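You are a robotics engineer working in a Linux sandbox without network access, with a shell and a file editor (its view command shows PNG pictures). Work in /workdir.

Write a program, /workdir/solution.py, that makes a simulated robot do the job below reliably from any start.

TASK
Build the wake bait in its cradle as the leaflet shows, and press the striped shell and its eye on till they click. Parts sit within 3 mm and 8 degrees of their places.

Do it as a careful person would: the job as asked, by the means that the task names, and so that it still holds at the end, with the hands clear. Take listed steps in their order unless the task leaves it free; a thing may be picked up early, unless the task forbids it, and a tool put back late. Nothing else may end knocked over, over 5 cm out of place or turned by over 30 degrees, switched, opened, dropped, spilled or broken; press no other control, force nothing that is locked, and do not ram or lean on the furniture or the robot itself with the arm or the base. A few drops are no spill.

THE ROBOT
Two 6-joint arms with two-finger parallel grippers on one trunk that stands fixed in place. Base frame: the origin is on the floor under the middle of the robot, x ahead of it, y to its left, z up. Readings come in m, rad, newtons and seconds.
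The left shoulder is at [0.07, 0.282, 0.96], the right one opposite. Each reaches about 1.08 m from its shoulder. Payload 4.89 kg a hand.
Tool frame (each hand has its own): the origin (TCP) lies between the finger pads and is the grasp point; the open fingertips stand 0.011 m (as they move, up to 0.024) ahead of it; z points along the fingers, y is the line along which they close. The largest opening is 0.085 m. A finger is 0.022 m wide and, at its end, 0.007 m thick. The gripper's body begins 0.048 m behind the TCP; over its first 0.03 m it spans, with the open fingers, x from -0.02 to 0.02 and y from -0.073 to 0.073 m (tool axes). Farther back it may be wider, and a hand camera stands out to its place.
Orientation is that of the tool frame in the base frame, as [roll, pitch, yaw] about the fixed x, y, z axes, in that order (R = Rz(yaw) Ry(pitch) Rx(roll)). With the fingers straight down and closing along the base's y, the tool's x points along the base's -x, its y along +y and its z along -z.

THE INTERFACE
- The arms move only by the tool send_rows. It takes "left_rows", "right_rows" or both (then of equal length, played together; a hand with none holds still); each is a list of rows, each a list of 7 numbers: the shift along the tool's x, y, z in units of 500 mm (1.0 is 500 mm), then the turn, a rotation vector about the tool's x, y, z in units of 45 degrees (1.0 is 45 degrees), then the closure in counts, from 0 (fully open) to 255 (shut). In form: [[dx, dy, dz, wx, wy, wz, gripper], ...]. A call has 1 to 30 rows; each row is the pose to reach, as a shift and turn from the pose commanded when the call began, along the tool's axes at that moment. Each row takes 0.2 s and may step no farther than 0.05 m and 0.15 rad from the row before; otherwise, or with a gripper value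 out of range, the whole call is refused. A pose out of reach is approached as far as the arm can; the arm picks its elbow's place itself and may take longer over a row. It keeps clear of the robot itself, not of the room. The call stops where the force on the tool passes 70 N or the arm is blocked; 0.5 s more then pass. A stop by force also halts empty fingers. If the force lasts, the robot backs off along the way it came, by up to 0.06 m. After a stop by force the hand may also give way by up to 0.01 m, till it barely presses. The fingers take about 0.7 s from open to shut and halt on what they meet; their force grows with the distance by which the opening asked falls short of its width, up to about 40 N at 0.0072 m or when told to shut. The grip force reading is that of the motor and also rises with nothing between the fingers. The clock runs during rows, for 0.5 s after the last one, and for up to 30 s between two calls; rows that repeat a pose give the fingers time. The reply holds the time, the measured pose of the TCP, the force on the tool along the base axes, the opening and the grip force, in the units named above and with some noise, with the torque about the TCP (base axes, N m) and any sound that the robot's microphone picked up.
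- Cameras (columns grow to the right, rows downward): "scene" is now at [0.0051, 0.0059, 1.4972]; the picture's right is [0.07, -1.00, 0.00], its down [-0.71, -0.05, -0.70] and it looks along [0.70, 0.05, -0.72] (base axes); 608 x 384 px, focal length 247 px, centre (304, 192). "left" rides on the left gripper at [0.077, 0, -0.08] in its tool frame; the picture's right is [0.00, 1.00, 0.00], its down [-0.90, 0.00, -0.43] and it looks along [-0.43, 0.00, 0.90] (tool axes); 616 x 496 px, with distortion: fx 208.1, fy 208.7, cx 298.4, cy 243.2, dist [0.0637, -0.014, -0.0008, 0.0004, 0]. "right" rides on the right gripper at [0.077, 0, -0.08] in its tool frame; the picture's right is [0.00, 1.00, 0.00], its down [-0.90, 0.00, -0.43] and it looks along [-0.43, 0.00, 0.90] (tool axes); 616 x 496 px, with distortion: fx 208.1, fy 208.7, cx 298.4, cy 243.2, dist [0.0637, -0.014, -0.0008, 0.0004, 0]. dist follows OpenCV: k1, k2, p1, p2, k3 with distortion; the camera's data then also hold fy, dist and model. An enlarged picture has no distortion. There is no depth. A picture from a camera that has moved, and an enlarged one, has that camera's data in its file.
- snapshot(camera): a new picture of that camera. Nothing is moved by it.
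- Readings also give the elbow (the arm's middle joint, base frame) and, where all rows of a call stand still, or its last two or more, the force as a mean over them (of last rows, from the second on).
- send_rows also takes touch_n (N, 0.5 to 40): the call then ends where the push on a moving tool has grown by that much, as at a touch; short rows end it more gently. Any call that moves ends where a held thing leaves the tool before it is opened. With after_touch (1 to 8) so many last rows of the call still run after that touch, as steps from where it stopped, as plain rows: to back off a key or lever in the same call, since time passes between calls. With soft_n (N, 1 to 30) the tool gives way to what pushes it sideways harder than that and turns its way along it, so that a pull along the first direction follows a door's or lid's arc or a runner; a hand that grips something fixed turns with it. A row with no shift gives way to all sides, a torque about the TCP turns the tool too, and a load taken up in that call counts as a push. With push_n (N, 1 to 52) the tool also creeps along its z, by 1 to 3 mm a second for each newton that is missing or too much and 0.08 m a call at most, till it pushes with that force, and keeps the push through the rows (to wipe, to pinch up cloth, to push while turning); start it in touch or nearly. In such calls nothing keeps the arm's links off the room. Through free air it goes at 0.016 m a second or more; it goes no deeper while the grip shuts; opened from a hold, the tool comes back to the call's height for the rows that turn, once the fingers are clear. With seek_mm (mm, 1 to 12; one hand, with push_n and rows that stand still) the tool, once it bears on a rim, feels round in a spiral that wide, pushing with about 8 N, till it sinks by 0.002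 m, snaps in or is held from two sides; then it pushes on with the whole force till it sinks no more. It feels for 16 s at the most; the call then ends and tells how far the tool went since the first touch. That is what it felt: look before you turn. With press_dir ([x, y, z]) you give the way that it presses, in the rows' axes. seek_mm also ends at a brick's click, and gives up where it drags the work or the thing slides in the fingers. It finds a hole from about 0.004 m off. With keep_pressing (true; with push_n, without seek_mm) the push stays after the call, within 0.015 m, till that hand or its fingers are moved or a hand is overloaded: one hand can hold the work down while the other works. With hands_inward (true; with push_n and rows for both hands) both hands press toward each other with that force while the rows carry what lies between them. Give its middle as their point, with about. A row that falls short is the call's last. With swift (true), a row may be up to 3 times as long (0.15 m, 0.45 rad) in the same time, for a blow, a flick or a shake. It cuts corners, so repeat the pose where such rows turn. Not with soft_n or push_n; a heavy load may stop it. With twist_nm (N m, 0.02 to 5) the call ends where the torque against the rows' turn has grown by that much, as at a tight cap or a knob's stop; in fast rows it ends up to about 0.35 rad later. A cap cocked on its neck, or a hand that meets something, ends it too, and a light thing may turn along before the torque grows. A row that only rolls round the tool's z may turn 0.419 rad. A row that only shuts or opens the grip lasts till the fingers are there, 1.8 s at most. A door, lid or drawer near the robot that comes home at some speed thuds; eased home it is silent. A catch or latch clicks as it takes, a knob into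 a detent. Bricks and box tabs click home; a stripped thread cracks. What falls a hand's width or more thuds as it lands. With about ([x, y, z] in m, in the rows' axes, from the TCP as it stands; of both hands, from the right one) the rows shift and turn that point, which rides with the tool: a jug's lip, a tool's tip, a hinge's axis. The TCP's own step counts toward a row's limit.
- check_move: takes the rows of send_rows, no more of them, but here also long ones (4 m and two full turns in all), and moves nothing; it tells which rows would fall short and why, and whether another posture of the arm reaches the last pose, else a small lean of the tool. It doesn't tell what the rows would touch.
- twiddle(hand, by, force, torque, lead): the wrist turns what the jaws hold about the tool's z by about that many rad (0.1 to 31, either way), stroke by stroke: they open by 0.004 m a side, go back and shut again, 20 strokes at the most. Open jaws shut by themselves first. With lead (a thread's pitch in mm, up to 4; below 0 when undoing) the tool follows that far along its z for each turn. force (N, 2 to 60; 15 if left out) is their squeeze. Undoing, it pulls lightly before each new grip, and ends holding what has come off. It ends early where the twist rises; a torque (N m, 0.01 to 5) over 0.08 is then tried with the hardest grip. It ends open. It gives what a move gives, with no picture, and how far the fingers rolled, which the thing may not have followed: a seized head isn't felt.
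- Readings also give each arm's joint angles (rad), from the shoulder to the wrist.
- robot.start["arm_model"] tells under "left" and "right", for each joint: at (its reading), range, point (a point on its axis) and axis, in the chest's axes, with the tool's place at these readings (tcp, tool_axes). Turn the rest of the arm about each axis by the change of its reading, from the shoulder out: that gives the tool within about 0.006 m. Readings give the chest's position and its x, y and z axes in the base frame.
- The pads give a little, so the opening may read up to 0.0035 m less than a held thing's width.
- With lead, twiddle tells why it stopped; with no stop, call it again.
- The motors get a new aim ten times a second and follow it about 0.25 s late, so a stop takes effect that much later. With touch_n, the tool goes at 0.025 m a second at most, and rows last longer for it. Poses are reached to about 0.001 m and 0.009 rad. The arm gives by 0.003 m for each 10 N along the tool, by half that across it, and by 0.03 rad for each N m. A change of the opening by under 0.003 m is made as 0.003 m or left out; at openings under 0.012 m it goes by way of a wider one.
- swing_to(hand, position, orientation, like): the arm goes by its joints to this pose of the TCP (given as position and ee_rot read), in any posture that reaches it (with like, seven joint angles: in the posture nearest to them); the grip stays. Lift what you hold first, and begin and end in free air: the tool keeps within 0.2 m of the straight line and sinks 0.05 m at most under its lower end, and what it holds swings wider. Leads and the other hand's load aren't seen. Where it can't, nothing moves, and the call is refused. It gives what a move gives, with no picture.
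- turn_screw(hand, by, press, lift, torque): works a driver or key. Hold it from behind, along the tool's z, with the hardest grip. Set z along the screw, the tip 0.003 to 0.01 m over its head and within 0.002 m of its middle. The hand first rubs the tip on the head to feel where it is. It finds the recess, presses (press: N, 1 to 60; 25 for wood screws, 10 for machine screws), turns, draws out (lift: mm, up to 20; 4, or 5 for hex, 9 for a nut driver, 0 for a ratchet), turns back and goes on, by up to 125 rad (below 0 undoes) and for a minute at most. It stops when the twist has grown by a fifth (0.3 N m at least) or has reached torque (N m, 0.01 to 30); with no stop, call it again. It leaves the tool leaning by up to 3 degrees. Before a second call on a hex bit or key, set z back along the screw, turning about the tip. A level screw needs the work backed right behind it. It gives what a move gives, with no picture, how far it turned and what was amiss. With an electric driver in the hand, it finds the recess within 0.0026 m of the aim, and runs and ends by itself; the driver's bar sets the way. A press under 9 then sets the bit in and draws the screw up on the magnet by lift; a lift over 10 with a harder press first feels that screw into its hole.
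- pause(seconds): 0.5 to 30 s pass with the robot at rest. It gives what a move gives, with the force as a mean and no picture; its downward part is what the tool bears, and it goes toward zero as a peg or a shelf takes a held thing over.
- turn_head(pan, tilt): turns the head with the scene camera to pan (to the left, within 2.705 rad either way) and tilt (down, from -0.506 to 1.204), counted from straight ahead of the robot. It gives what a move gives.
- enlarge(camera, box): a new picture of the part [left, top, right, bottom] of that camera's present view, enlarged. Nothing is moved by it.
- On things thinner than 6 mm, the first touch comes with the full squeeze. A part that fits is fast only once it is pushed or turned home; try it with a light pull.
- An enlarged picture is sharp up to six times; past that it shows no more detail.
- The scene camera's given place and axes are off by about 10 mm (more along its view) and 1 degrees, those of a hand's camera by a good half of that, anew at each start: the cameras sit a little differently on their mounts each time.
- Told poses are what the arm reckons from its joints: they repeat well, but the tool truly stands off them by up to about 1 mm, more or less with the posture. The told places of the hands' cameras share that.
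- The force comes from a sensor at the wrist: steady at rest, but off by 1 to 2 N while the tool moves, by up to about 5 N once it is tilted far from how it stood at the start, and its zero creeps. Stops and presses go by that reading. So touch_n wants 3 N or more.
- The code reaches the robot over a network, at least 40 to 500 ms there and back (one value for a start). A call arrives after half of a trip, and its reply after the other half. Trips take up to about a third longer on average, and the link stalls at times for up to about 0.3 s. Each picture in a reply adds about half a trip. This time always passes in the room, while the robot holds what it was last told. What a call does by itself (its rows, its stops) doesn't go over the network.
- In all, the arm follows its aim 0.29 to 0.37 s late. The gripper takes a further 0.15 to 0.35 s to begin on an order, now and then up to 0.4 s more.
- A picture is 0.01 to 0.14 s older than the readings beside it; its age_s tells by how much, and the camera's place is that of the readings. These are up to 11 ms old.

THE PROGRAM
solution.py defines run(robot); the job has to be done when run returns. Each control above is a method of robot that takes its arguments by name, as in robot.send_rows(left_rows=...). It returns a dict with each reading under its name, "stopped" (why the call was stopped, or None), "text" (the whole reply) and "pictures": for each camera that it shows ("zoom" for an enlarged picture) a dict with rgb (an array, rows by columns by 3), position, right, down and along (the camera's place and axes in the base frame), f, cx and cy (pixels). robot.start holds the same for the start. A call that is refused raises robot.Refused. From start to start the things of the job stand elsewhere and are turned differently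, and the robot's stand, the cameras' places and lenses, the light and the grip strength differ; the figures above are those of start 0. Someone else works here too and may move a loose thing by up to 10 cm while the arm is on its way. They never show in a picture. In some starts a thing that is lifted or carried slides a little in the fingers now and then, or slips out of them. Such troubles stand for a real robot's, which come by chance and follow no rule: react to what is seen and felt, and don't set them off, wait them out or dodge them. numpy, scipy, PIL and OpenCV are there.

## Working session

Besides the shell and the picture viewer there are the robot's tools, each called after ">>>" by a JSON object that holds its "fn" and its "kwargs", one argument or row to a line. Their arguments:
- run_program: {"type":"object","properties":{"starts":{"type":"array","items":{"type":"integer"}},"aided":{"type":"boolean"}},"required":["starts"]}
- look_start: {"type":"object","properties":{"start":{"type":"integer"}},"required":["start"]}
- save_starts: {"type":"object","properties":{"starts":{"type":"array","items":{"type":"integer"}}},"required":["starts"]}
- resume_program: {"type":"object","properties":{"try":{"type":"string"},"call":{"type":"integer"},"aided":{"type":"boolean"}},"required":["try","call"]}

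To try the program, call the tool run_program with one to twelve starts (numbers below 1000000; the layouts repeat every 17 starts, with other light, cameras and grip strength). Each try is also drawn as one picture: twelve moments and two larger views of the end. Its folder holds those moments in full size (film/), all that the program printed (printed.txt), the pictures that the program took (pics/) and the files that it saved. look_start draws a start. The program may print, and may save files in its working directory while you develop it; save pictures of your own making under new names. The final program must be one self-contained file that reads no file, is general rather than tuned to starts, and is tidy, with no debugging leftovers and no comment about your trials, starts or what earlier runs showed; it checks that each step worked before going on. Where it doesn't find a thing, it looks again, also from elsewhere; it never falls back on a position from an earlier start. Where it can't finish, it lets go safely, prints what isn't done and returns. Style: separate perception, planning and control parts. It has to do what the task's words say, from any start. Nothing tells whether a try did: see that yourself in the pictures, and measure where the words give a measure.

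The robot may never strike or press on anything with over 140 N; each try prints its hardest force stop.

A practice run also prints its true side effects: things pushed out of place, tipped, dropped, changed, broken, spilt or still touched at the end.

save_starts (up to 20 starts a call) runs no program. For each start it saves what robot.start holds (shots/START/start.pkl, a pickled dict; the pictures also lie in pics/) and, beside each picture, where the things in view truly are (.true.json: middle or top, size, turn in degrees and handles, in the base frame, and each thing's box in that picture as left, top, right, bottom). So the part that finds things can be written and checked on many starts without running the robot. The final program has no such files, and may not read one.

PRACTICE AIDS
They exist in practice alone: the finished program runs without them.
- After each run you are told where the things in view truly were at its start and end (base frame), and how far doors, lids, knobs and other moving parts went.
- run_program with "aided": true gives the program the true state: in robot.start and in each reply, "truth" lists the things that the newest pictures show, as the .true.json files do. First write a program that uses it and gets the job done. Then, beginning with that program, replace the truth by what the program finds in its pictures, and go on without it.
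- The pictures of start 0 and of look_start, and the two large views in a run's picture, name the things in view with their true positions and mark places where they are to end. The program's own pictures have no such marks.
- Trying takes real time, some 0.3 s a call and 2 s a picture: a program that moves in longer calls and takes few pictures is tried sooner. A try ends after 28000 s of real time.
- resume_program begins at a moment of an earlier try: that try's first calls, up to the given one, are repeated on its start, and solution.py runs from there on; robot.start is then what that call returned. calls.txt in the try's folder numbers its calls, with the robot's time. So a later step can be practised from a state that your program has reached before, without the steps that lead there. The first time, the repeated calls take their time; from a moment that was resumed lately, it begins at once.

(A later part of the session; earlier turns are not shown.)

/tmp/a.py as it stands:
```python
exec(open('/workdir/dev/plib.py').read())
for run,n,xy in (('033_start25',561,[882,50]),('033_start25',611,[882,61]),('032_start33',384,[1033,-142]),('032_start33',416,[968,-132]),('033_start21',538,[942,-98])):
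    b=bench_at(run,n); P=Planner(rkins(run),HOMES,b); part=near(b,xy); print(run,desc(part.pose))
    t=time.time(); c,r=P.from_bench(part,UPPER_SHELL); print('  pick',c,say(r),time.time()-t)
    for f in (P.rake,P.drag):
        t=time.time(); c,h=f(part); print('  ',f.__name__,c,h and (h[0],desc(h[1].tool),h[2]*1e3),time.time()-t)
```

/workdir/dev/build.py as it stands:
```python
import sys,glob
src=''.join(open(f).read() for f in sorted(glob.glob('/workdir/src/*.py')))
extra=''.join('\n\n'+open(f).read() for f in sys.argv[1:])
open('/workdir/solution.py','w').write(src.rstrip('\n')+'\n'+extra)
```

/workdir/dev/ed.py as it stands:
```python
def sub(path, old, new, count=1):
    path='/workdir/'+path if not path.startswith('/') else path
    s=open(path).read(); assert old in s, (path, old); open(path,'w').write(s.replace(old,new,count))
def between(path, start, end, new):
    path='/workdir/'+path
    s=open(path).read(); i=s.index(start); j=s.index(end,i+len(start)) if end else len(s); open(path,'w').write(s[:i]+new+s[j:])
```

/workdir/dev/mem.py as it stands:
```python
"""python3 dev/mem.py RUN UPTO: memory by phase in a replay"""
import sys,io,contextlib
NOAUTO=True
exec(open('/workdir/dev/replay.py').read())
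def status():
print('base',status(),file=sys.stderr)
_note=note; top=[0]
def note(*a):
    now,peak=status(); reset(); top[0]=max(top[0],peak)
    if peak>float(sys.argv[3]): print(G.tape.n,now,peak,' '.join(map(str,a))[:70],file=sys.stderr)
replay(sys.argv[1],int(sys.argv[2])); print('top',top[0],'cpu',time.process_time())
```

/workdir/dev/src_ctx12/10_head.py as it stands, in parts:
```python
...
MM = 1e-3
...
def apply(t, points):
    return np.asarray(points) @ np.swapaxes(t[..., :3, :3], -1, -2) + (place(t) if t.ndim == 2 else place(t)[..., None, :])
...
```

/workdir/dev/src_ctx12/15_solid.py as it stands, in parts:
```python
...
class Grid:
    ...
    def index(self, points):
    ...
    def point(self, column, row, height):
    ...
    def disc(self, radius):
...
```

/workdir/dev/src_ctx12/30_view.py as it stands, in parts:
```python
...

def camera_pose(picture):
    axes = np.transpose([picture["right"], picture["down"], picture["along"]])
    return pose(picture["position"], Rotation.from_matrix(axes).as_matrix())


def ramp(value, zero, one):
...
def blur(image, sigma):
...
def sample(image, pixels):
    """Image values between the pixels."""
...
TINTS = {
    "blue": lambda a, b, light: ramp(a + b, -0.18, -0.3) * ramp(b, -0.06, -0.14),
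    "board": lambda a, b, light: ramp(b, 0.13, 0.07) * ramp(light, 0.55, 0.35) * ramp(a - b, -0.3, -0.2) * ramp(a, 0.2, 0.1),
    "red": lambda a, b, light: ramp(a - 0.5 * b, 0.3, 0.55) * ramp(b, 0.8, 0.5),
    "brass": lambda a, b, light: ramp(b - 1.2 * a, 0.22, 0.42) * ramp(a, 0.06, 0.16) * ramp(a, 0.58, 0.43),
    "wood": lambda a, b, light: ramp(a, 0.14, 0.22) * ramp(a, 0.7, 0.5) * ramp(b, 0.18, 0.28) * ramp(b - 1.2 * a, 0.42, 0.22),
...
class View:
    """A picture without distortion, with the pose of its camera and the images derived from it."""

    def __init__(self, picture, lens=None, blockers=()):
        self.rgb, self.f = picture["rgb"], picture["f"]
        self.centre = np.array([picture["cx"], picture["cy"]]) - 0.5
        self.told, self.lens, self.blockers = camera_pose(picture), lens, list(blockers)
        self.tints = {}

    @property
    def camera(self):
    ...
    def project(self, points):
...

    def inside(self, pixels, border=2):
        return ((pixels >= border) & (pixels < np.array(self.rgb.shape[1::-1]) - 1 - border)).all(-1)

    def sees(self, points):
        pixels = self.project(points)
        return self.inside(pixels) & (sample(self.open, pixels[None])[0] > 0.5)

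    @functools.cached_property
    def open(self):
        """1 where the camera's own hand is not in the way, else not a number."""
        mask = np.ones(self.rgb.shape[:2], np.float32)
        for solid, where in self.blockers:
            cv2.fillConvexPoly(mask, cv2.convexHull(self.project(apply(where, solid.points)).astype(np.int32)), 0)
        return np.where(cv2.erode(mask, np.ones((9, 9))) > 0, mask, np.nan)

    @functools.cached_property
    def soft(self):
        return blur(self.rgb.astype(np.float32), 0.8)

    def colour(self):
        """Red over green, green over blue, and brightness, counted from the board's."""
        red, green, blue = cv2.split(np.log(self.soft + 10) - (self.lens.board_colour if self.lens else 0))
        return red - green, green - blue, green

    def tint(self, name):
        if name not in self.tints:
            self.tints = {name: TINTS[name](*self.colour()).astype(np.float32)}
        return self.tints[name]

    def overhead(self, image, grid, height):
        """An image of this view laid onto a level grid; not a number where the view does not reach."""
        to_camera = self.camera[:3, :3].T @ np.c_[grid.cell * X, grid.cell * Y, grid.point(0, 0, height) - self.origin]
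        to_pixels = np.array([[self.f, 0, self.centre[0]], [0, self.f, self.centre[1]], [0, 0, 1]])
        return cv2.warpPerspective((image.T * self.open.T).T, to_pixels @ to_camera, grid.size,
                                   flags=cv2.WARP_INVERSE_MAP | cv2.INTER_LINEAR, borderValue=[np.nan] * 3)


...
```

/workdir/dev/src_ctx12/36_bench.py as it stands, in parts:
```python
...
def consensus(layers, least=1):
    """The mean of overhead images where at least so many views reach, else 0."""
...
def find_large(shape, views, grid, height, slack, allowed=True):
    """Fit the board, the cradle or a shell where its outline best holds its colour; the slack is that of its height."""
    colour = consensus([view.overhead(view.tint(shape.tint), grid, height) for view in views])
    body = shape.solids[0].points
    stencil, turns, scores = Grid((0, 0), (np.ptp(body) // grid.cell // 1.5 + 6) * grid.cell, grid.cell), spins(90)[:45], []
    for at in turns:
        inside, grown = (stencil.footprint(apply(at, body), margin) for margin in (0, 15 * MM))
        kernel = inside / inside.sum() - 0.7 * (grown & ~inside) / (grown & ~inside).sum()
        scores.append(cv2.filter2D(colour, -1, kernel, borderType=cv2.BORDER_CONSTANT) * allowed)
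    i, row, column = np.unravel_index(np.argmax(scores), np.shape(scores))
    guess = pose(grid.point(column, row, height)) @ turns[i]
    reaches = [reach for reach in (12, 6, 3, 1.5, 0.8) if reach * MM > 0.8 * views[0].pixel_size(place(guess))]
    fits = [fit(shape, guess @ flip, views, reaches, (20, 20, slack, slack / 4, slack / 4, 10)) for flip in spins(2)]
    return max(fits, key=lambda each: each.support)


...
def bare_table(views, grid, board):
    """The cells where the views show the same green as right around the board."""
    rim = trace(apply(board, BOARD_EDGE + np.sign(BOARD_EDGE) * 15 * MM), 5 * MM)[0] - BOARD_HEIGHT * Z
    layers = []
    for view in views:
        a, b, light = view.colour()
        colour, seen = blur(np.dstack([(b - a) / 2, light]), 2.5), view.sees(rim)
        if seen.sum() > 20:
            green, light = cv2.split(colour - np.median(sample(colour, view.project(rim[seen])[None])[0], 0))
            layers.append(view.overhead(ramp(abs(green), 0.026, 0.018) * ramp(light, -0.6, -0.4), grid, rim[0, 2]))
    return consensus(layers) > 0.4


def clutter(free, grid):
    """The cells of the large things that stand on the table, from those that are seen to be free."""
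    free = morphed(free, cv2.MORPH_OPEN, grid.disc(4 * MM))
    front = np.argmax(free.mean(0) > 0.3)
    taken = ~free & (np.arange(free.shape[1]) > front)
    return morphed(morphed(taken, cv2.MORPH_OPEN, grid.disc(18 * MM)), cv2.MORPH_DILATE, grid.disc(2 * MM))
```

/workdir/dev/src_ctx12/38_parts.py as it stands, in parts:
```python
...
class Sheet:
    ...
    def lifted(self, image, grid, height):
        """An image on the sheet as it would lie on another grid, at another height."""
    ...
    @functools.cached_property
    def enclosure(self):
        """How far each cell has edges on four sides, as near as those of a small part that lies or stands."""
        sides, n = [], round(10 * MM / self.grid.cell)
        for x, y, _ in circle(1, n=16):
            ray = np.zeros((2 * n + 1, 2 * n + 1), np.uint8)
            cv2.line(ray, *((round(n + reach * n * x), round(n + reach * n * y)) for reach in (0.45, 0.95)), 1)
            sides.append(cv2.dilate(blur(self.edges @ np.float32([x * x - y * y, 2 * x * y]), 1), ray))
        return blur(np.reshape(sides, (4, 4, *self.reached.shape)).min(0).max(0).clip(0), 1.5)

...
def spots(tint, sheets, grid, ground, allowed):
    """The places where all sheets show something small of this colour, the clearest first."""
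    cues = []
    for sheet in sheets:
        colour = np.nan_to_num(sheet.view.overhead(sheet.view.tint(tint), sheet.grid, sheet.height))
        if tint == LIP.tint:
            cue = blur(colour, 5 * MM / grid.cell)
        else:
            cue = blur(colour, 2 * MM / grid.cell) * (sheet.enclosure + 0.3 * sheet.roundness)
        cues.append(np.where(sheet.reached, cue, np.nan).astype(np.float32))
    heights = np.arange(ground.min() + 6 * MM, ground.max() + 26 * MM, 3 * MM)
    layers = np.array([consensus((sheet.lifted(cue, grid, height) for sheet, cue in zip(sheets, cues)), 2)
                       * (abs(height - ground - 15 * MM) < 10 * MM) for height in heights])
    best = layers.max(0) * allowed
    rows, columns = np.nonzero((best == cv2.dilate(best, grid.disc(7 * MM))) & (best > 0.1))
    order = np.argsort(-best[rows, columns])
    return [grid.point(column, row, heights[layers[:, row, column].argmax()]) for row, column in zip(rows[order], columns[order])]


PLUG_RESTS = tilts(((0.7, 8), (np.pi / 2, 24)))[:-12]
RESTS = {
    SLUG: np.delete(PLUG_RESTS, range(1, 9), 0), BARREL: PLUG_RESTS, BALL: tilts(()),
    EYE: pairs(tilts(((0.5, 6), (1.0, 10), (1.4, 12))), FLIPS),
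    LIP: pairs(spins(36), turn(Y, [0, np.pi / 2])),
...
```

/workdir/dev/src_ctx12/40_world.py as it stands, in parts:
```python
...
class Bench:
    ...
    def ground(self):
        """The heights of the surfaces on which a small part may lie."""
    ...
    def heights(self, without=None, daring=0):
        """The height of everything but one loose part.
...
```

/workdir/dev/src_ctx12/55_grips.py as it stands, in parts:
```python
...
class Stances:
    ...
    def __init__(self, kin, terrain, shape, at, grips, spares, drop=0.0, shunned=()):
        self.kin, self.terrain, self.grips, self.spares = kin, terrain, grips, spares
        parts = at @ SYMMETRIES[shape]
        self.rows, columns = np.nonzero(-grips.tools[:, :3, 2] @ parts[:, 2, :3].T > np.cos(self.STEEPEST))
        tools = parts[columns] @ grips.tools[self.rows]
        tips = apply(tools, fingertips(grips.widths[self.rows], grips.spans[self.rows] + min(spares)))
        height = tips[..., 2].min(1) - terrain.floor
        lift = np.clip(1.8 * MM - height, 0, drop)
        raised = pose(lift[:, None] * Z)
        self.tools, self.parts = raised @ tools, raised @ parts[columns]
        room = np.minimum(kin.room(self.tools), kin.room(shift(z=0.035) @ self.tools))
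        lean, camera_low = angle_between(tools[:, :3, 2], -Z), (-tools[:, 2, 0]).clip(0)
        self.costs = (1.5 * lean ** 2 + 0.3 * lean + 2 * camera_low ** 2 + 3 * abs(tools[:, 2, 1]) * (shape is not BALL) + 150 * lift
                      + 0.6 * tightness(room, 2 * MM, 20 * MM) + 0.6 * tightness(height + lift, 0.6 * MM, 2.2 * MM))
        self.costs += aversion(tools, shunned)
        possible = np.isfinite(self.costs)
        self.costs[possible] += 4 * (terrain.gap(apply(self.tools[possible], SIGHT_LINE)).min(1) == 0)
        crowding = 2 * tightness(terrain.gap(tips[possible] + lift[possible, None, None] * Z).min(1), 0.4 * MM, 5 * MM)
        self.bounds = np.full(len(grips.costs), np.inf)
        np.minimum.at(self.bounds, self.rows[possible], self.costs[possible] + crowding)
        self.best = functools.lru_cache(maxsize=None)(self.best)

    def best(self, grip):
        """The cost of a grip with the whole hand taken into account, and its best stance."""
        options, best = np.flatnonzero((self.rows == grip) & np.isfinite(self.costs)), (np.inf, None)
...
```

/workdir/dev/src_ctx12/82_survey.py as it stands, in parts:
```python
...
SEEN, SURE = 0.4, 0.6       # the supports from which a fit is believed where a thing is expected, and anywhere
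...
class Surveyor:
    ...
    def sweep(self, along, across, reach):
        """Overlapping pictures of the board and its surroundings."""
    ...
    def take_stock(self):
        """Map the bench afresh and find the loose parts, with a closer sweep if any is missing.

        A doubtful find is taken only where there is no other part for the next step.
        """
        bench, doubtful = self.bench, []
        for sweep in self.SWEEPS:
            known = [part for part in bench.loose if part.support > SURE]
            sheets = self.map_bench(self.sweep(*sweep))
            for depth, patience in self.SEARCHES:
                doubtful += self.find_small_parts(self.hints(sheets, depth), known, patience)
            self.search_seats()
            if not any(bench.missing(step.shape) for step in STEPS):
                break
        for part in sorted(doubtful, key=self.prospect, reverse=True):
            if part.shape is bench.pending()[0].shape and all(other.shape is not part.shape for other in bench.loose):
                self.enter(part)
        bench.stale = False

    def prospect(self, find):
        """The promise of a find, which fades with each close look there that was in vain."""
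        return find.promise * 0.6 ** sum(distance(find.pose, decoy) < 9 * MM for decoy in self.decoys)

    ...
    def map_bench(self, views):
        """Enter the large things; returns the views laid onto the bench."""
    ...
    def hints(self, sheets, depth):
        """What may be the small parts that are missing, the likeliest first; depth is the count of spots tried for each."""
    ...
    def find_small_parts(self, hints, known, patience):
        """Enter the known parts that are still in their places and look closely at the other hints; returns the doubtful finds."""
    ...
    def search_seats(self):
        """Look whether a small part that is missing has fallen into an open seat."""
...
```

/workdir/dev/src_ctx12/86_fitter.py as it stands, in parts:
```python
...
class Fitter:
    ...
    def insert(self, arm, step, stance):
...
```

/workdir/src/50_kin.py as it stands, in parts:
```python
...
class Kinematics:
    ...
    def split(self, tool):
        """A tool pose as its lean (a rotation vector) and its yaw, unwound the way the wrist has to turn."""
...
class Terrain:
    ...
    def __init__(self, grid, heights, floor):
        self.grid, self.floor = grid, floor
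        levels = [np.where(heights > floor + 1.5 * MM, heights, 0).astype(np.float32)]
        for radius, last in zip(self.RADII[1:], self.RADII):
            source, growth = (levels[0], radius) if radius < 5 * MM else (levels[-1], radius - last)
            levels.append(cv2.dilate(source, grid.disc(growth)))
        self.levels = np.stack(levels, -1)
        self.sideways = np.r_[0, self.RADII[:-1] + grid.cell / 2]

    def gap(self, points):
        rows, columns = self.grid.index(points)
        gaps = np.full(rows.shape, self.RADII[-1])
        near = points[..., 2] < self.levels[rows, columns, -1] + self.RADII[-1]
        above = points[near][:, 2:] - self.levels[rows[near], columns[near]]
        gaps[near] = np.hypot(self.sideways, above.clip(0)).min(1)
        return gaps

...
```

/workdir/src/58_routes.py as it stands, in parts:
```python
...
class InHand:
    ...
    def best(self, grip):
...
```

```bash
cd /workdir; cat > /tmp/e.py <<'E'
import sys; sys.path.insert(0,'/workdir/dev')
from ed import *
f='src/30_view.py'
sub(f,'''    """A picture without distortion, with the pose of its camera and the images derived from it."""
''','''    """A picture without distortion, with the pose of its camera. The images derived from it are kept for the last few views only."""
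''')
sub(f,'''        self.tints = {}
''','')
sub(f,'''(sample(self.open, pixels[None])[0] > 0.5)''','''(sample(self.open, pixels[None])[0] > 0)''')
between(f,'''        """1 where the camera's own''','''    def colour''','''        """1 where the camera's own hand is not in the way, else 0."""
        mask = np.ones(self.rgb.shape[:2], np.uint8)
        for solid, where in self.blockers:
            cv2.fillConvexPoly(mask, cv2.convexHull(self.project(apply(where, solid.points)).astype(np.int32)), 0)
        return cv2.erode(mask, np.ones((9, 9)))

    @property
    @functools.lru_cache(maxsize=4)
    def soft(self):
        return blur(self.rgb.astype(np.float32), 0.8)

''')
between(f,'''    def tint(self''','''    def overhead''','''    @functools.lru_cache(maxsize=4)
    def tint(self, name):
        return TINTS[name](*self.colour()).astype(np.float32)

''')
sub(f,'''cv2.warpPerspective((image.T * self.open.T).T, to_pixels @ to_camera, grid.size,
                                   flags=cv2.WARP_INVERSE_MAP | cv2.INTER_LINEAR, borderValue=[np.nan] * 3)''',
'''cv2.warpPerspective(masked, to_pixels @ to_camera, grid.size, flags=BACKWARD_WARP, borderValue=[np.nan] * 3)''')
sub(f,'''        return cv2.warpPerspective(''','''        masked = image.astype(np.float32)
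        masked[self.open == 0] = np.nan
        return cv2.warpPerspective(''')
sub(f,'''def camera_pose(''','''BACKWARD_WARP = cv2.WARP_INVERSE_MAP | cv2.INTER_LINEAR


def camera_pose(''')
f='src/38_parts.py'
sub(f,'''grid.size,
                              flags=cv2.WARP_INVERSE_MAP | cv2.INTER_LINEAR, borderValue=np.nan)''','''grid.size, flags=BACKWARD_WARP, borderValue=np.nan)''')
sub(f,'''    @functools.cached_property
    def roundness''','''    @functools.cached_property
    def compactness(self):
        return (self.enclosure() + 0.3 * self.roundness()).astype(np.float16)

    def roundness''')
sub(f,'''    @functools.cached_property
    def enclosure''','''    def enclosure''')
sub(f,'''(sheet.enclosure + 0.3 * sheet.roundness)''','''sheet.compactness''')
between(f,'''    heights = np.arange(ground.min() + 6 * MM''','''


PLUG_RESTS''','''    best, heights = np.zeros((2, *ground.shape), np.float32)
    for height in np.arange(ground.min() + 6 * MM, ground.max() + 26 * MM, 3 * MM):
        layer = consensus((sheet.lifted(cue, grid, height) for sheet, cue in zip(sheets, cues)), 2)
        better = (layer > best) & allowed & (abs(height - ground - 15 * MM) < 10 * MM)
        best[better], heights[better] = layer[better], height
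    rows, columns = np.nonzero((best == cv2.dilate(best, grid.disc(7 * MM))) & (best > 0.1))
    order = np.argsort(-best[rows, columns])
    return [grid.point(column, row, heights[row, column]) for row, column in zip(rows[order], columns[order])]''')
f='src/36_bench.py'
sub(f,'''consensus([view.overhead(view.tint(shape.tint), grid, height) for view in views])''','''consensus(view.overhead(view.tint(shape.tint), grid, height) for view in views)''')
between(f,'''    layers = []
    for view in views:''','''

def clutter''','''
    def greenness(view):
        a, b, light = view.colour()
        colour = blur(np.dstack([(b - a) / 2, light]), 2.5)
        green, light = cv2.split(colour - np.median(sample(colour, view.project(rim[view.sees(rim)])[None])[0], 0))
        return view.overhead(ramp(abs(green), 0.026, 0.018) * ramp(light, -0.6, -0.4), grid, rim[0, 2])

    return consensus(greenness(view) for view in views if view.sees(rim).sum() > 20) > 0.4
''')
f='src/82_survey.py'
between(f,'''            known = [part for part in bench.loose if part.support > SURE]''','''            if not any(bench.missing''','''            doubtful += self.search(sweep)
''')
sub(f,'''    def prospect(''','''    def search(self, sweep):
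        """Enter all that one sweep shows; returns the doubtful finds."""
        known, doubtful = [part for part in self.bench.loose if part.support > SURE], []
        sheets = self.map_bench(self.sweep(*sweep))
        for depth, patience in self.SEARCHES:
            doubtful += self.find_small_parts(self.hints(sheets, depth), known, patience)
        self.search_seats()
        return doubtful

    def prospect(''')
E
python3 /tmp/e.py; python3 dev/mem.py 033_start19 466 0 2>&1 | cut -c1-130 | awk 'NR<40 || NR%6==0 || /top/'; sed -n 22,40p runs/033_start19/trace.txt | cut -c1-130
```

```text
base (105, 106)
4 145 147    large cradle 0.89 [801.6  42.4 766.5] rpy [  1.9  -0.1 -90.9]
4 145 145 calibrate
6 154 162    large cradle 1.00 [786.8  20.3 783.3] rpy [ -0.1   0.4 -90.1]
8 160 160    large cradle 1.00 [784.2  20.  783.1] rpy [ -0.    0.2 -90.1]
10 166 166    large cradle 1.00 [777.7  22.9 781.6] rpy [ -0.4   0.2 -90.1]
12 168 168    large cradle 1.00 [785.8  31.4 782.8] rpy [ -0.   -0.1 -90. ]
14 168 168    large cradle 1.00 [787.7  21.  783.1] rpy [  0.2   0.5 -90.1]
16 169 169    large cradle 1.00 [784.6  34.7 780.6] rpy [  0.3   0.1 -90. ]
19 170 170    large cradle 1.00 [777.1  19.6 780.3] rpy [  0.1   0.4 -89.9]
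22 172 172    large cradle 1.00 [788.1  29.7 761.2] rpy [  0.1   0.6 -89.9]
24 174 174    large cradle 1.00 [788.   28.5 760.5] rpy [  0.1   0.5 -89.9]
26 176 176    large cradle 1.00 [781.5  27.5 759.8] rpy [  0.    0.3 -89.7]
28 177 177    large cradle 1.00 [780.8  29.1 762. ] rpy [  0.3   0.3 -89.8]
30 177 177    large cradle 1.00 [789.5  26.3 760.2] rpy [  0.2   1.  -89.8]
32 178 178    large cradle 1.00 [790.5  25.1 761.8] rpy [ -0.1  -0.3 -89.9]
35 180 180    large cradle 1.00 [783.1  19.4 762.6] rpy [ -0.3   0.2 -90. ]
35 181 181    calibrated 12 [785.1  25.  764.6] rpy [  0.    0.  -89.8] 0.56
35 181 181 find_board
37 181 181    large board 0.99 [844.9  25.  747.1] rpy [   0.1    0.  -179.9]
37 181 181 take_stock
70 204 204    large cradle 0.89 [784.5  26.  762.2] rpy [-0.2  0.1 90.1]
70 205 205    large pocketed shell 0.96 [924.  169.8 767.9] rpy [ 0.4 -0.3 62.6]
70 205 205    large striped shell 0.93 [ 947.3 -120.1  747.5] rpy [-0.1 -0.  82.7
70 264 277    hints h0.46 e0.45 h0.40 h0.37 s0.32 l0.32 s0.30 s0.29 b0.28 s0.27 s
76 284 284    close [964.  37. 757.] hanger 0.57/0.92=0.526 [964.   37.2 758. ] r
83 291 291    close [ 757. -196.  756.] eye 0.59/0.99=0.591 [ 757.1 -195.8  755.6
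89 291 291    close [ 878. -128.  758.] hanger 0.53/0.92=0.482 [ 877.9 -127.8  75
96 293 293    close [ 846. -203.  758.] hanger 0.38/0.91=0.345 [ 846.  -202.9  75
103 293 293    close [750. 303. 758.] slug 0.44/0.82=0.362 [750.8 303.3 758.4] rpy
110 293 293    close [ 780. -220.  768.] lip 0.43/0.72=0.310 [ 778.8 -219.7  767.6
116 293 293    close [695. 179. 757.] slug 0.48/0.78=0.372 [694.9 179.3 758.4] rpy
122 293 293    close [844. 295. 758.] slug 0.46/0.76=0.348 [844.4 295.1 758.7] rpy
128 295 295    close [720. 204. 766.] ball 0.58/0.82=0.475 [720.7 205.3 766.9] rpy
129 295 295 !! take_stock Trouble the left hand fell short of its way
129 295 295 take_stock
Setback: the left hand fell short of its way.
END OF TAPE call 130: send_rows but tape has enlarge
top 295 cpu 56.841576308
[  70    10]    large pocketed shell 0.96 [924.  169.8 767.9] rpy [ 0.4 -0.3 62.6]
[  70    11]    large striped shell 0.93 [ 947.3 -120.1  747.5] rpy [-0.1 -0.  82.7]
[  70    36]    hints h0.46 e0.45 h0.40 h0.37 s0.32 l0.32 s0.30 s0.29 b0.28 s0.27 s0.27 h0.26 s0.18 s0.17 s0.16 s0.14 b0.13 b0.13 
[  76    38]    close [964.  37. 757.] hanger 0.57/0.92=0.526 [964.   37.2 758. ] rpy [  0.1  -0.2 -13.2] TRUE e1.4 t0
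[  83    41]    close [ 757. -196.  756.] eye 0.59/0.99=0.589 [ 757.1 -195.8  755.6] rpy [-0.3 -0.4  3.8] TRUE e1.0 t0
[  89    43]    close [ 878. -128.  758.] hanger 0.53/0.92=0.483 [ 877.9 -127.8  758. ] rpy [  0.   -0.6 123.7] TRUE e0.8 t0
[  96    46]    close [ 846. -203.  758.] hanger 0.38/0.91=0.345 [ 846.  -202.9  758.8] rpy [ -4.5 -18.  -41.2] TRUE e1.6 t18
[ 103    47]    close [750. 303. 758.] slug 0.44/0.84=0.369 [750.8 303.3 758.6] rpy [-0.1 -0.2  0. ] TRUE e0.6 t0
[ 110    50]    close [ 780. -220.  768.] lip 0.43/0.71=0.304 [ 778.8 -219.5  767.5] rpy [  0.1  -0.3 -89.9] TRUE e1.4 t0
[ 116    52]    close [695. 179. 757.] slug 0.48/0.79=0.377 [694.9 179.3 758.6] rpy [-0.   0.  -8.4] TRUE e1.3 t0
[ 122    53]    close [844. 295. 758.] slug 0.46/0.77=0.354 [844.2 295.3 758.5] rpy [1.1 1.  4.6] TRUE e1.0 t0
[ 128    55]    close [720. 204. 766.] ball 0.58/0.82=0.470 [720.7 205.3 766.9] rpy [ 0.5  0.4 -4.7] TRUE e0.4 t0
[ 134    56]    close [821. 205. 761.] ball 0.57/0.84=0.479 [820.3 205.2 766.5] rpy [ 1.1 -6.2 -6.2] TRUE e0.8 t0
[ 140    58]    close [770. 205. 761.] ball 0.57/0.80=0.458 [770.8 204.8 766.5] rpy [4.5 1.9 3.9] TRUE e0.5 t0
[ 146    60]    close [678. -34. 757.] hanger 0.49/0.85=0.416 [678.4 -33.7 758.3] rpy [-0.   0.2 30.1] TRUE e0.4 t0
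[ 146    60]    missing [] rss 407
[ 146    61]    plan from_bench pocketed shell@[924. 170. 768.] (0.13 route[L pick(lean 0/0 yaw -117 w53 o64) put(lean 0/0 yaw 90 
[ 146    61] pick left pocketed shell@[924. 170. 768.] (lean 0/0 yaw -117 w53 o64)
[ 147    61]    jaws 63.8 -> 64.3
```

```bash
cd /workdir; cat > /tmp/e.py <<'E'
import sys; sys.path.insert(0,'/workdir/dev')
from ed import *
f='src/55_grips.py'
sub(f,'''        self.best = functools.lru_cache(maxsize=None)(self.best)

    def best(self, grip):
        """The cost''','''        self.assessed = {}

    def best(self, grip):
        if grip not in self.assessed:
            self.assessed[grip] = self.assess(grip)
        return self.assessed[grip]

    def assess(self, grip):
        """The cost''')
f='src/50_kin.py'
between(f,'''        levels = [np.where''','''        self.sideways''','''        self.levels = np.empty((*heights.shape, len(self.RADII)), np.float32)
        base = grown = np.where(heights > floor + 1.5 * MM, heights, 0).astype(np.float32)
        for i, (radius, growth) in enumerate(zip(self.RADII, np.diff(self.RADII, prepend=0))):
            grown = cv2.dilate(base, grid.disc(radius)) if radius < 5 * MM else cv2.dilate(grown, grid.disc(growth))
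            self.levels[..., i] = grown
''')
E
python3 /tmp/e.py; python3 /tmp/a.py
```

```text
(117, 117)
pocketed shell 13752 (117, 117)
striped shell 15624 (117, 117)
slug 2204 (117, 117)
hanger 28512 (119, 119)
ball 21 (120, 120)
eye 1831 (120, 120)
lip 11160 (121, 121)
(132, 132)
striped shell 0.4 0.5s (148, 217)
  drag (169, 169)
slug 3.8 3.6s (172, 290)
  meeting (192, 192)
eye 0.5 0.5s (229, 229)
ball 0.8 0.9s (249, 308)
slug 0.4 0.7s (245, 308)
slug 1.1 1.7s (252, 389)
hanger 15.6 2.3s (278, 278)
  meeting (278, 278)
  drag (237, 339)
lip 0.4 0.4s (237, 237)
hanger 1.2 0.5s (277, 310)
  drag (277, 277)
ball 0.8 0.7s (275, 296)
ball 0.8 0.7s (286, 299)
view (286, 286)
```

```bash
cd /workdir; cat > /tmp/e.py <<'E'
import sys; sys.path.insert(0,'/workdir/dev')
from ed import *
f='src/50_kin.py'
sub(f,'''        rows, columns = self.grid.index(points)
        gaps =''','''        if points.size > 100_000 and len(points) > 1:
            return np.concatenate([self.gap(half) for half in np.array_split(points, 2)])
        rows, columns = self.grid.index(points)
        gaps =''')
E
python3 /tmp/e.py; python3 /tmp/a.py | tail -19; grep -n "slug" runs/033_start21/trace.txt | sed -n 8,30p | cut -c1-170
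```

```text
lip 11160 (121, 121)
(132, 132)
striped shell 0.4 0.5s (148, 217)
  drag (169, 169)
slug 3.8 3.9s (170, 290)
  meeting (193, 193)
eye 0.5 0.5s (228, 228)
ball 0.8 0.8s (262, 262)
slug 0.4 0.7s (247, 292)
slug 1.1 1.6s (254, 302)
hanger 15.6 2.1s (218, 276)
  meeting (218, 218)
  drag (230, 230)
lip 0.4 0.4s (231, 231)
hanger 1.2 0.6s (243, 243)
  drag (243, 243)
ball 0.8 0.7s (214, 275)
ball 0.8 0.7s (214, 275)
view (231, 231)
44:[ 189    84]    close [831. -21. 769.] slug nothing
50:[ 258   122]    close [ 708. -160.  757.] slug nothing
51:[ 264   124]    close [696.  94. 754.] slug 0.32/0.80=0.253 [692.   95.7 757.8] rpy [0.  0.2 3.2] TRUE e0.8 t0
136:[ 379   148]    plan from_bench slug@[692. 295. 758.] (0.26 route[L pick(lean 0/0 yaw 18 w11 o22) put(lean 0/0 yaw -105 w11 o15)])
137:[ 379   148] pick left slug@[692. 295. 758.] (lean 0/0 yaw 18 w11 o22)
139:[ 382   148]    fit approach slug 0.87 moved [-0.11  0.33  0.17] TRUE e0.6 t0
141:[ 387   149]    in hand slug 0.96 [-0.1  0.4 25.9] rpy [-179.9    0.4 -120. ] change [-0.19  0.43 -0.34] [ 0.3 -0.3  0. ] TRUE e0.6 t0
143:[ 387   149] insert left <front slug> (lean 0/0 yaw 74 w11 o15)
144:[ 389   149]    in hand slug 0.91 [-0.1  0.4 26. ] rpy [-179.9    0.5 -120. ] change [-0.    0.01  0.04] [ 0.1 -0.1  0. ] TRUE e0.8 t1
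148:[ 400   149]    fit sits slug 0.83 moved [ 0.3 -0.3 -0.1] rpy [-0.2  0.3  0. ] TRUE e0.7 t2
149:[ 400   149] BUILT front slug
150:[ 400   150]    plan from_bench slug@[755. 347. 758.] (0.44 route[L pick(lean 0/0 yaw -96 w11 o22) put(lean 1/-1 yaw 119 w11 o15)])
151:[ 400   150] pick left slug@[755. 347. 758.] (lean 0/0 yaw -96 w11 o22)
153:[ 404   150]    fit approach slug 0.99 moved [ 0.78 -0.08  0.31] TRUE e0.7 t0
155:[ 409   151]    in hand slug 0.96 [-2.7  0.5 26.3] rpy [ 179.9   -0.2 -120. ] change [ 0.37  0.51 -0.11] [-0.1  0.2 -0. ] TRUE e1.1 t0
157:[ 409   151] insert left <middle slug> (lean 0/-2 yaw 104 w11 o15)
158:[ 412   151]    in hand slug 0.94 [-2.7  0.5 26.4] rpy [-180.    -0.3 -120. ] change [-0.05  0.01  0.07] [-0.1 -0.1  0. ] TRUE e0.7 t2
162:[ 421   151]    fit sits slug 0.87 moved [ 0.2 -0.  -0.3] rpy [-0.2 -0.2 -0. ] TRUE e0.6 t2
163:[ 421   151] BUILT middle slug
164:[ 421   152]    plan from_bench slug@[692.  96. 758.] (0.28 route[L pick(lean 0/0 yaw 0 w11 o22) put(lean 0/-1 yaw 89 w11 o15)])
165:[ 421   152] pick left slug@[692.  96. 758.] (lean 0/0 yaw 0 w11 o22)
167:[ 424   152]    fit approach slug 0.87 moved [ 0.09 -0.41  0.5 ] TRUE e0.4 t0
169:[ 429   152]    in hand slug 0.86 [-0.2  0.3 26. ] rpy [-178.8   -0.5    0. ] change [-0.09  0.31 -0.26] [ 1.2 -0.5  0. ] TRUE e0.8 t2
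```

```bash
cd /workdir; python3 dev/build.py dev/trace.py dev/record.py; python3 -c "import solution"
```

```text
(no output)
```

>>> {"fn": "run_program", "kwargs": {
  "starts": [25,37,18,29,30,31],
  "aided": true
}}

```text
start 25: the program ran to its end; ended at 1417 s after 580 calls; force stops 0; side effects: none; picture: runs/034_start25/film.png
truly, at the start (base frame, m): lure cradle middle [0.786, 0.125, 0.764], turned -90.0 degrees; pocketed lure shell middle [0.941, 0.255, 0.758], turned -88.0 degrees; ballast slug middle [0.8, 0.422, 0.745], turned -178.0 degrees; rattle ball middle [0.721, 0.305, 0.767], turned -90.0 degrees; ballast slug middle [1.012, 0.324, 0.758], turned 45.0 degrees; rattle ball middle [0.771, 0.305, 0.767], turned -90.0 degrees; ballast slug middle [0.838, 0.425, 0.745], turned 176.0 degrees; rattle ball middle [0.821, 0.305, 0.767], turned -90.0 degrees; hook hanger middle [0.909, -0.141, 0.758], turned -22.0 degrees; hook hanger middle [0.789, -0.034, 0.761], turned 155.0 degrees; hook hanger middle [0.994, -0.026, 0.758], turned 100.0 degrees; hook hanger middle [0.684, -0.068, 0.758], turned 47.0 degrees; diving lip middle [0.78, -0.12, 0.768], turned -90.0 degrees; striped lure shell middle [0.941, 0.015, 0.758], turned -92.0 degrees; lure eye middle [0.785, -0.094, 0.756], turned -143.0 degrees; teal t-shirt middle [0.826, 0.564, 0.779], its own corners (two of the hem, then the upper outer ends) [[0.821, 0.483, 0.746], [0.803, 0.559, 0.745], [0.924, 0.58, 0.745], [0.753, 0.503, 0.747]], the middle of its top edge [0.879, 0.655, 0.746], 17% lying open
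truly, at the end (base frame, m): lure cradle middle [0.786, 0.125, 0.764], turned -90.0 degrees; pocketed lure shell middle [0.787, 0.125, 0.774], turned -89.0 degrees; ballast slug middle [0.778, 0.099, 0.782], turned 137.0 degrees; rattle ball middle [0.797, 0.111, 0.783], turned -149.0 degrees; ballast slug middle [0.778, 0.147, 0.782], turned 109.0 degrees; rattle ball middle [0.796, 0.159, 0.783], turned -108.0 degrees; ballast slug middle [0.778, 0.123, 0.782], turned -62.0 degrees; rattle ball middle [0.796, 0.136, 0.783], turned 49.0 degrees; hook hanger middle [0.785, 0.215, 0.782], turned 91.0 degrees; hook hanger middle [0.788, 0.035, 0.782], turned -91.0 degrees; hook hanger middle [0.765, 0.171, 0.782], turned -178.0 degrees; diving lip middle [0.755, 0.188, 0.782], turned -89.0 degrees; striped lure shell middle [0.786, 0.125, 0.791], turned -89.0 degrees; lure eye middle [0.792, 0.189, 0.801], turned 177.0 degrees
The wake bait is built; the striped shell and the eye have clicked.
calls 580 cpu 145 clock 1416.4 rss 353

start 37: the program ran to its end; ended at 1245 s after 560 calls; force stops 0; side effects: none; picture: runs/034_start37/film.png
truly, at the start (base frame, m): lure cradle middle [0.717, 0.052, 0.764], turned 90.0 degrees; pocketed lure shell middle [0.885, 0.127, 0.758], turned 94.0 degrees; ballast slug middle [0.775, 0.314, 0.749], turned 60.0 degrees; rattle ball middle [0.671, 0.205, 0.767], turned -90.0 degrees; ballast slug middle [0.612, 0.227, 0.746], turned -93.0 degrees; rattle ball middle [0.721, 0.205, 0.767], turned -90.0 degrees; ballast slug middle [0.631, 0.272, 0.758], turned -75.0 degrees; rattle ball middle [0.771, 0.205, 0.767], turned -90.0 degrees; hook hanger middle [0.597, 0.049, 0.745], turned 148.0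 degrees; hook hanger middle [0.948, 0.021, 0.758], turned 106.0 degrees; hook hanger middle [0.801, -0.125, 0.754], turned 90.0 degrees; hook hanger middle [0.836, -0.266, 0.745], turned 14.0 degrees; diving lip middle [0.73, -0.22, 0.768], turned -90.0 degrees; striped lure shell middle [0.867, -0.122, 0.758], turned -94.0 degrees; lure eye middle [0.727, -0.247, 0.756], turned 22.0 degrees; folded teal t-shirt middle [0.782, -0.402, 0.792], turned -90.0 degrees
truly, at the end (base frame, m): lure cradle middle [0.717, 0.052, 0.764], turned 91.0 degrees; pocketed lure shell middle [0.719, 0.052, 0.774], turned 91.0 degrees; ballast slug middle [0.728, 0.054, 0.782], turned -151.0 degrees; rattle ball middle [0.71, 0.017, 0.783], turned 105.0 degrees; ballast slug middle [0.727, 0.078, 0.782], turned -5.0 degrees; rattle ball middle [0.709, 0.041, 0.783], turned 68.0 degrees; ballast slug middle [0.728, 0.03, 0.782], turned 7.0 degrees; rattle ball middle [0.709, 0.065, 0.783], turned 170.0 degrees; hook hanger middle [0.74, 0.006, 0.782], turned 1.0 degrees; hook hanger middle [0.721, -0.038, 0.782], turned -89.0 degrees; hook hanger middle [0.734, 0.104, 0.782], turned -2.0 degrees; hook hanger middle [0.717, 0.142, 0.782], turned 92.0 degrees; diving lip middle [0.752, -0.011, 0.782], turned 91.0 degrees; striped lure shell middle [0.719, 0.052, 0.791], turned 91.0 degrees; lure eye middle [0.714, -0.012, 0.801], turned -63.0 degrees
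The wake bait is built; the striped shell and the eye have clicked.
calls 560 cpu 141 clock 1245.1 rss 345

start 18: the program ran to its end; ended at 1095 s after 542 calls; force stops 0; side effects: none; picture: runs/034_start18/film.png
truly, at the start (base frame, m): lure cradle middle [0.736, 0.025, 0.764], turned -90.0 degrees; pocketed lure shell middle [0.891, 0.155, 0.758], turned -88.0 degrees; ballast slug middle [0.682, 0.314, 0.749], turned 82.0 degrees; rattle ball middle [0.671, 0.205, 0.767], turned -90.0 degrees; ballast slug middle [0.645, -0.021, 0.758], turned 158.0 degrees; rattle ball middle [0.721, 0.205, 0.767], turned -90.0 degrees; ballast slug middle [0.669, 0.239, 0.758], turned -146.0 degrees; rattle ball middle [0.771, 0.205, 0.767], turned -90.0 degrees; hook hanger middle [0.885, -0.222, 0.758], turned 86.0 degrees; hook hanger middle [0.819, -0.038, 0.758], turned 95.0 degrees; hook hanger middle [0.832, 0.052, 0.758], turned 130.0 degrees; hook hanger middle [0.635, -0.213, 0.758], turned 25.0 degrees; diving lip middle [0.73, -0.22, 0.768], turned -90.0 degrees; striped lure shell middle [0.891, -0.085, 0.758], turned -92.0 degrees; lure eye middle [0.778, -0.183, 0.756], turned 37.0 degrees; teal t-shirt middle [0.776, 0.464, 0.779], its own corners (two of the hem, then the upper outer ends) [[0.771, 0.383, 0.746], [0.753, 0.459, 0.745], [0.874, 0.48, 0.745], [0.703, 0.403, 0.747]], the middle of its top edge [0.829, 0.555, 0.746], 17% lying open
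truly, at the end (base frame, m): lure cradle middle [0.736, 0.025, 0.764], turned -90.0 degrees; pocketed lure shell middle [0.736, 0.024, 0.774], turned -89.0 degrees; ballast slug middle [0.727, 0.022, 0.782], turned 64.0 degrees; rattle ball middle [0.746, 0.011, 0.783], turned 85.0 degrees; ballast slug middle [0.728, -0.002, 0.782], turned -63.0 degrees; rattle ball middle [0.745, 0.035, 0.783], turned -138.0 degrees; ballast slug middle [0.726, 0.046, 0.782], turned -100.0 degrees; rattle ball middle [0.745, 0.059, 0.783], turned 33.0 degrees; hook hanger middle [0.714, 0.07, 0.782], turned -179.0 degrees; hook hanger middle [0.721, -0.028, 0.782], turned -180.0 degrees; hook hanger middle [0.733, 0.114, 0.782], turned 92.0 degrees; hook hanger middle [0.738, -0.065, 0.782], turned -89.0 degrees; diving lip middle [0.703, 0.087, 0.782], turned -89.0 degrees; striped lure shell middle [0.735, 0.024, 0.791], turned -88.0 degrees; lure eye middle [0.74, 0.089, 0.801], turned 107.0 degrees
Setback: the eye is not where it was.
The wake bait is built; the striped shell and the eye have clicked.
calls 542 cpu 156 clock 1094.7 rss 345

start 29: the program ran to its end; ended at 823 s after 440 calls; force stops 0; side effects: none; picture: runs/034_start29/film.png
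truly, at the start (base frame, m): lure cradle middle [0.736, 0.125, 0.764], turned -90.0 degrees; pocketed lure shell middle [0.858, 0.261, 0.758], turned -96.0 degrees; ballast slug middle [0.875, 0.412, 0.749], turned 3.0 degrees; rattle ball middle [0.671, 0.305, 0.767], turned -90.0 degrees; ballast slug middle [0.65, 0.218, 0.758], turned 33.0 degrees; rattle ball middle [0.721, 0.305, 0.767], turned -90.0 degrees; ballast slug middle [0.619, 0.39, 0.749], turned 99.0 degrees; rattle ball middle [0.771, 0.305, 0.767], turned -90.0 degrees; hook hanger middle [0.623, -0.022, 0.758], turned -146.0 degrees; hook hanger middle [0.958, 0.057, 0.758], turned -12.0 degrees; hook hanger middle [0.947, -0.008, 0.758], turned 22.0 degrees; hook hanger middle [0.619, -0.12, 0.758], turned -149.0 degrees; diving lip middle [0.73, -0.12, 0.768], turned -90.0 degrees; striped lure shell middle [0.869, 0.045, 0.758], turned 102.0 degrees; lure eye middle [0.872, -0.147, 0.756], turned -3.0 degrees; folded teal t-shirt middle [0.782, -0.302, 0.792], turned -90.0 degrees
truly, at the end (base frame, m): lure cradle middle [0.736, 0.125, 0.764], turned -90.0 degrees; pocketed lure shell middle [0.736, 0.125, 0.774], turned -89.0 degrees; ballast slug middle [0.728, 0.098, 0.782], turned -3.0 degrees; rattle ball middle [0.745, 0.159, 0.783], turned 27.0 degrees; ballast slug middle [0.727, 0.122, 0.782], turned -32.0 degrees; rattle ball middle [0.745, 0.135, 0.783], turned 148.0 degrees; ballast slug middle [0.727, 0.147, 0.782], turned 164.0 degrees; rattle ball middle [0.746, 0.111, 0.783], turned -65.0 degrees; hook hanger middle [0.721, 0.072, 0.782], turned -178.0 degrees; hook hanger middle [0.734, 0.215, 0.782], turned 92.0 degrees; hook hanger middle [0.738, 0.035, 0.782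], turned -89.0 degrees; diving lip middle [0.703, 0.187, 0.782], turned -89.0 degrees; striped lure shell middle [0.736, 0.125, 0.791], turned -89.0 degrees; lure eye middle [0.741, 0.189, 0.801], turned 126.0 degrees
The wake bait is built; the striped shell and the eye have clicked.
calls 440 cpu 103 clock 823.2 rss 334

start 30: the program ran to its end; ended at 1048 s after 499 calls; force stops 0; side effects: none; picture: runs/034_start30/film.png
truly, at the start (base frame, m): lure cradle middle [0.736, 0.025, 0.764], turned -90.0 degrees; pocketed lure shell middle [0.887, 0.206, 0.758], turned 97.0 degrees; ballast slug middle [0.632, 0.01, 0.758], turned -45.0 degrees; rattle ball middle [0.671, 0.205, 0.767], turned -90.0 degrees; ballast slug middle [0.64, 0.158, 0.758], turned -153.0 degrees; rattle ball middle [0.721, 0.205, 0.767], turned -90.0 degrees; ballast slug middle [0.827, 0.242, 0.758], turned -40.0 degrees; rattle ball middle [0.771, 0.205, 0.767], turned -90.0 degrees; hook hanger middle [0.753, -0.165, 0.758], turned -110.0 degrees; hook hanger middle [0.721, -0.152, 0.766], turned -90.0 degrees; hook hanger middle [0.816, -0.052, 0.758], turned -92.0 degrees; hook hanger middle [0.892, -0.212, 0.758], turned 95.0 degrees; diving lip middle [0.73, -0.22, 0.768], turned -90.0 degrees; striped lure shell middle [0.916, -0.062, 0.758], turned -75.0 degrees; lure eye middle [0.871, -0.28, 0.747], turned 151.0 degrees; folded teal t-shirt middle [0.782, -0.402, 0.792], turned -90.0 degrees
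truly, at the end (base frame, m): lure cradle middle [0.736, 0.025, 0.764], turned -90.0 degrees; pocketed lure shell middle [0.737, 0.024, 0.774], turned -90.0 degrees; ballast slug middle [0.729, -0.002, 0.782], turned -106.0 degrees; rattle ball middle [0.747, 0.011, 0.783], turned 120.0 degrees; ballast slug middle [0.728, 0.022, 0.782], turned 178.0 degrees; rattle ball middle [0.747, 0.035, 0.783], turned 164.0 degrees; ballast slug middle [0.729, 0.046, 0.782], turned 59.0 degrees; rattle ball middle [0.746, 0.059, 0.783], turned 78.0 degrees; hook hanger middle [0.738, -0.065, 0.782], turned -90.0 degrees; hook hanger middle [0.722, -0.028, 0.782], turned -178.0 degrees; hook hanger middle [0.736, 0.114, 0.782], turned 91.0 degrees; hook hanger middle [0.716, 0.071, 0.782], turned -180.0 degrees; diving lip middle [0.705, 0.088, 0.782], turned -90.0 degrees; striped lure shell middle [0.737, 0.024, 0.791], turned -90.0 degrees; lure eye middle [0.743, 0.088, 0.801], turned -28.0 degrees
The wake bait is built; the striped shell and the eye have clicked.
calls 499 cpu 117 clock 1047.6 rss 337

start 31: the program ran to its end; ended at 1592 s after 674 calls; force stops 0; side effects: none; picture: runs/034_start31/film.png
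truly, at the start (base frame, m): lure cradle middle [0.707, 0.022, 0.764], turned 93.0 degrees; pocketed lure shell middle [0.891, 0.155, 0.758], turned -88.0 degrees; ballast slug middle [0.608, 0.269, 0.745], turned 86.0 degrees; rattle ball middle [0.671, 0.205, 0.767], turned -90.0 degrees; ballast slug middle [0.638, 0.171, 0.758], turned 8.0 degrees; rattle ball middle [0.721, 0.205, 0.767], turned -90.0 degrees; ballast slug middle [0.861, 0.313, 0.749], turned 64.0 degrees; rattle ball middle [0.771, 0.205, 0.767], turned -90.0 degrees; hook hanger middle [0.871, -0.192, 0.758], turned 23.0 degrees; hook hanger middle [0.829, 0.136, 0.758], turned 56.0 degrees; hook hanger middle [0.867, -0.077, 0.758], turned 94.0 degrees; hook hanger middle [0.833, -0.208, 0.758], turned -90.0 degrees; diving lip middle [0.73, -0.22, 0.768], turned -90.0 degrees; striped lure shell middle [0.938, -0.111, 0.758], turned -93.0 degrees; lure eye middle [0.761, -0.246, 0.756], turned 111.0 degrees; folded teal t-shirt middle [0.782, -0.402, 0.792], turned -90.0 degrees
truly, at the end (base frame, m): lure cradle middle [0.707, 0.022, 0.764], turned 93.0 degrees; pocketed lure shell middle [0.709, 0.022, 0.774], turned 93.0 degrees; ballast slug middle [0.716, 0.048, 0.782], turned -50.0 degrees; rattle ball middle [0.7, 0.011, 0.783], turned -31.0 degrees; ballast slug middle [0.718, 0.0, 0.782], turned -147.0 degrees; rattle ball middle [0.701, -0.013, 0.783], turned 75.0 degrees; ballast slug middle [0.717, 0.024, 0.782], turned -142.0 degrees; rattle ball middle [0.698, 0.035, 0.783], turned -178.0 degrees; hook hanger middle [0.703, 0.111, 0.782], turned 94.0 degrees; hook hanger middle [0.732, -0.023, 0.782], turned 4.0 degrees; hook hanger middle [0.722, 0.075, 0.782],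 turned 4.0 degrees; hook hanger middle [0.714, -0.068, 0.782], turned -87.0 degrees; diving lip middle [0.743, -0.04, 0.782], turned 93.0 degrees; striped lure shell middle [0.709, 0.022, 0.791], turned 93.0 degrees; lure eye middle [0.706, -0.043, 0.801], turned 28.0 degrees
Setback: the hanger is not where it was.
The wake bait is built; the striped shell and the eye have clicked.
calls 674 cpu 246 clock 1592.2 rss 348
```

```bash
cd /workdir; for s in 25 37 18 30 31; do echo == $s; grep -E "!!|\] (take_stock|drag|rake|set_down|find_again|hand_over)|missing|STOPPED|push" runs/034_start$s/trace.txt | cut -c1-150; done
```

```text
== 25
[  38     8] take_stock
[ 147    68]    missing [] rss 286
[ 282    95] set_down left
[ 286    95] find_again slug@[893. 133. 754.]
[ 302   104] hand_over left route[L HANDOVER]
[ 337   111] set_down left
[ 341   111] find_again slug@[895. 139. 754.]
[ 356   117] hand_over left route[L HANDOVER]
[ 470   134] rake left striped shell@[940.  15. 749.] (lean 29/0 yaw 177 w70 o70) [-55.   2.   0.]
[ 479   135] find_again striped shell@[885.  17. 749.]
[ 495   139] set_down left
[ 499   139] find_again striped shell@[919. 177. 750.]
[ 543   142]    push (10,) [0.1, -1.3, 10.2] z 18.6
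[ 544   142]    push (16,) [-0.1, -0.5, 15.5] z 18.5
[ 545   142]    push (24,) [-2.1, 0.4, 23.8] z 17.7
[ 576   144]    push (10,) [0.9, 0.8, 8.6] z 24.6
[ 577   144]    push (16,) [1.6, 3.2, 15.8] z 23.0
== 37
[  37     8] take_stock
[ 143    66]    missing [] rss 293
[ 193    82] hand_over right route[R HANDOVER]
[ 230    90] hand_over right route[R HANDOVER]
[ 292    96] hand_over right route[R HANDOVER]
[ 365   118] hand_over left route[L HANDOVER]
[ 526   139]    push (10,) [-2.6, 0.9, 10.5] z 18.5
[ 527   139]    push (16,) [-3.0, 1.3, 16.6] z 18.3
[ 528   139]    push (24,) [-7.7, 2.6, 24.5] z 17.3
[ 557   141]    push (10,) [-4.2, -1.1, 9.2] z 23.4
== 18
[  37     8] take_stock
[ 175    98]    missing [] rss 296
[ 443   132]    push (10,) [-0.2, 0.3, 9.7] z 18.1
[ 444   132]    push (16,) [-1.0, 2.1, 14.8] z 17.3
[ 450   133] !! pick Trouble the eye is not where it was
[ 450   133] find_again eye@[ 778. -182.  756.]
[ 457   135] take_stock
[ 498   148]    missing [] rss 345
[ 507   152] hand_over right route[R HANDOVER]
[ 539   156]    push (10,) [0.5, 2.8, 9.0] z 23.4
== 30
[  37     8] take_stock
[ 143    67]    missing [] rss 294
[ 390   100] rake right striped shell@[917. -62. 749.] (lean -25/0 yaw 15 w70 o70) [-54. -15.   0.]
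[ 398   100] find_again striped shell@[862. -77. 749.]
[ 429   104]    push (10,) [-0.2, 1.6, 11.1] z 18.2
[ 430   104]    push (16,) [-1.2, 2.3, 17.0] z 17.9
[ 431   104]    push (24,) [-2.1, 2.9, 23.2] z 18.0
[ 432   104]    push (32,) [-4.6, 4.2, 32.6] z 17.0
[ 443   108] set_down right
[ 448   108] find_again eye@[843.  32. 755.]
[ 465   113] hand_over left route[L HANDOVER]
[ 496   117]    push (10,) [2.3, 4.4, 9.2] z 22.2
== 31
[  37     8] take_stock
[ 143    68]    missing [] rss 298
[ 213    76] !! pick Trouble the hanger is not where it was
[ 213    76] find_again hanger@[ 860. -197.  758.]
[ 220    78] take_stock
[ 380   191]    missing [] rss 324
[ 408   196] hand_over right route[R HANDOVER]
[ 482   223] hand_over left route[L HANDOVER]
[ 517   227] set_down left
[ 521   227] find_again ball@[812.  26. 756.]
[ 638   244]    push (10,) [0.1, 0.6, 10.1] z 18.1
[ 639   244]    push (16,) [-0.2, 1.3, 16.0] z 18.0
[ 640   244]    push (24,) [-3.6, 3.1, 24.0] z 17.8
[ 641   244]    push (32,) [-7.1, 4.5, 32.1] z 16.9
[ 670   246]    push (10,) [-1.9, -1.2, 9.1] z 23.5
[ 671   246]    push (16,) [-4.0, -2.9, 16.0] z 22.3
```

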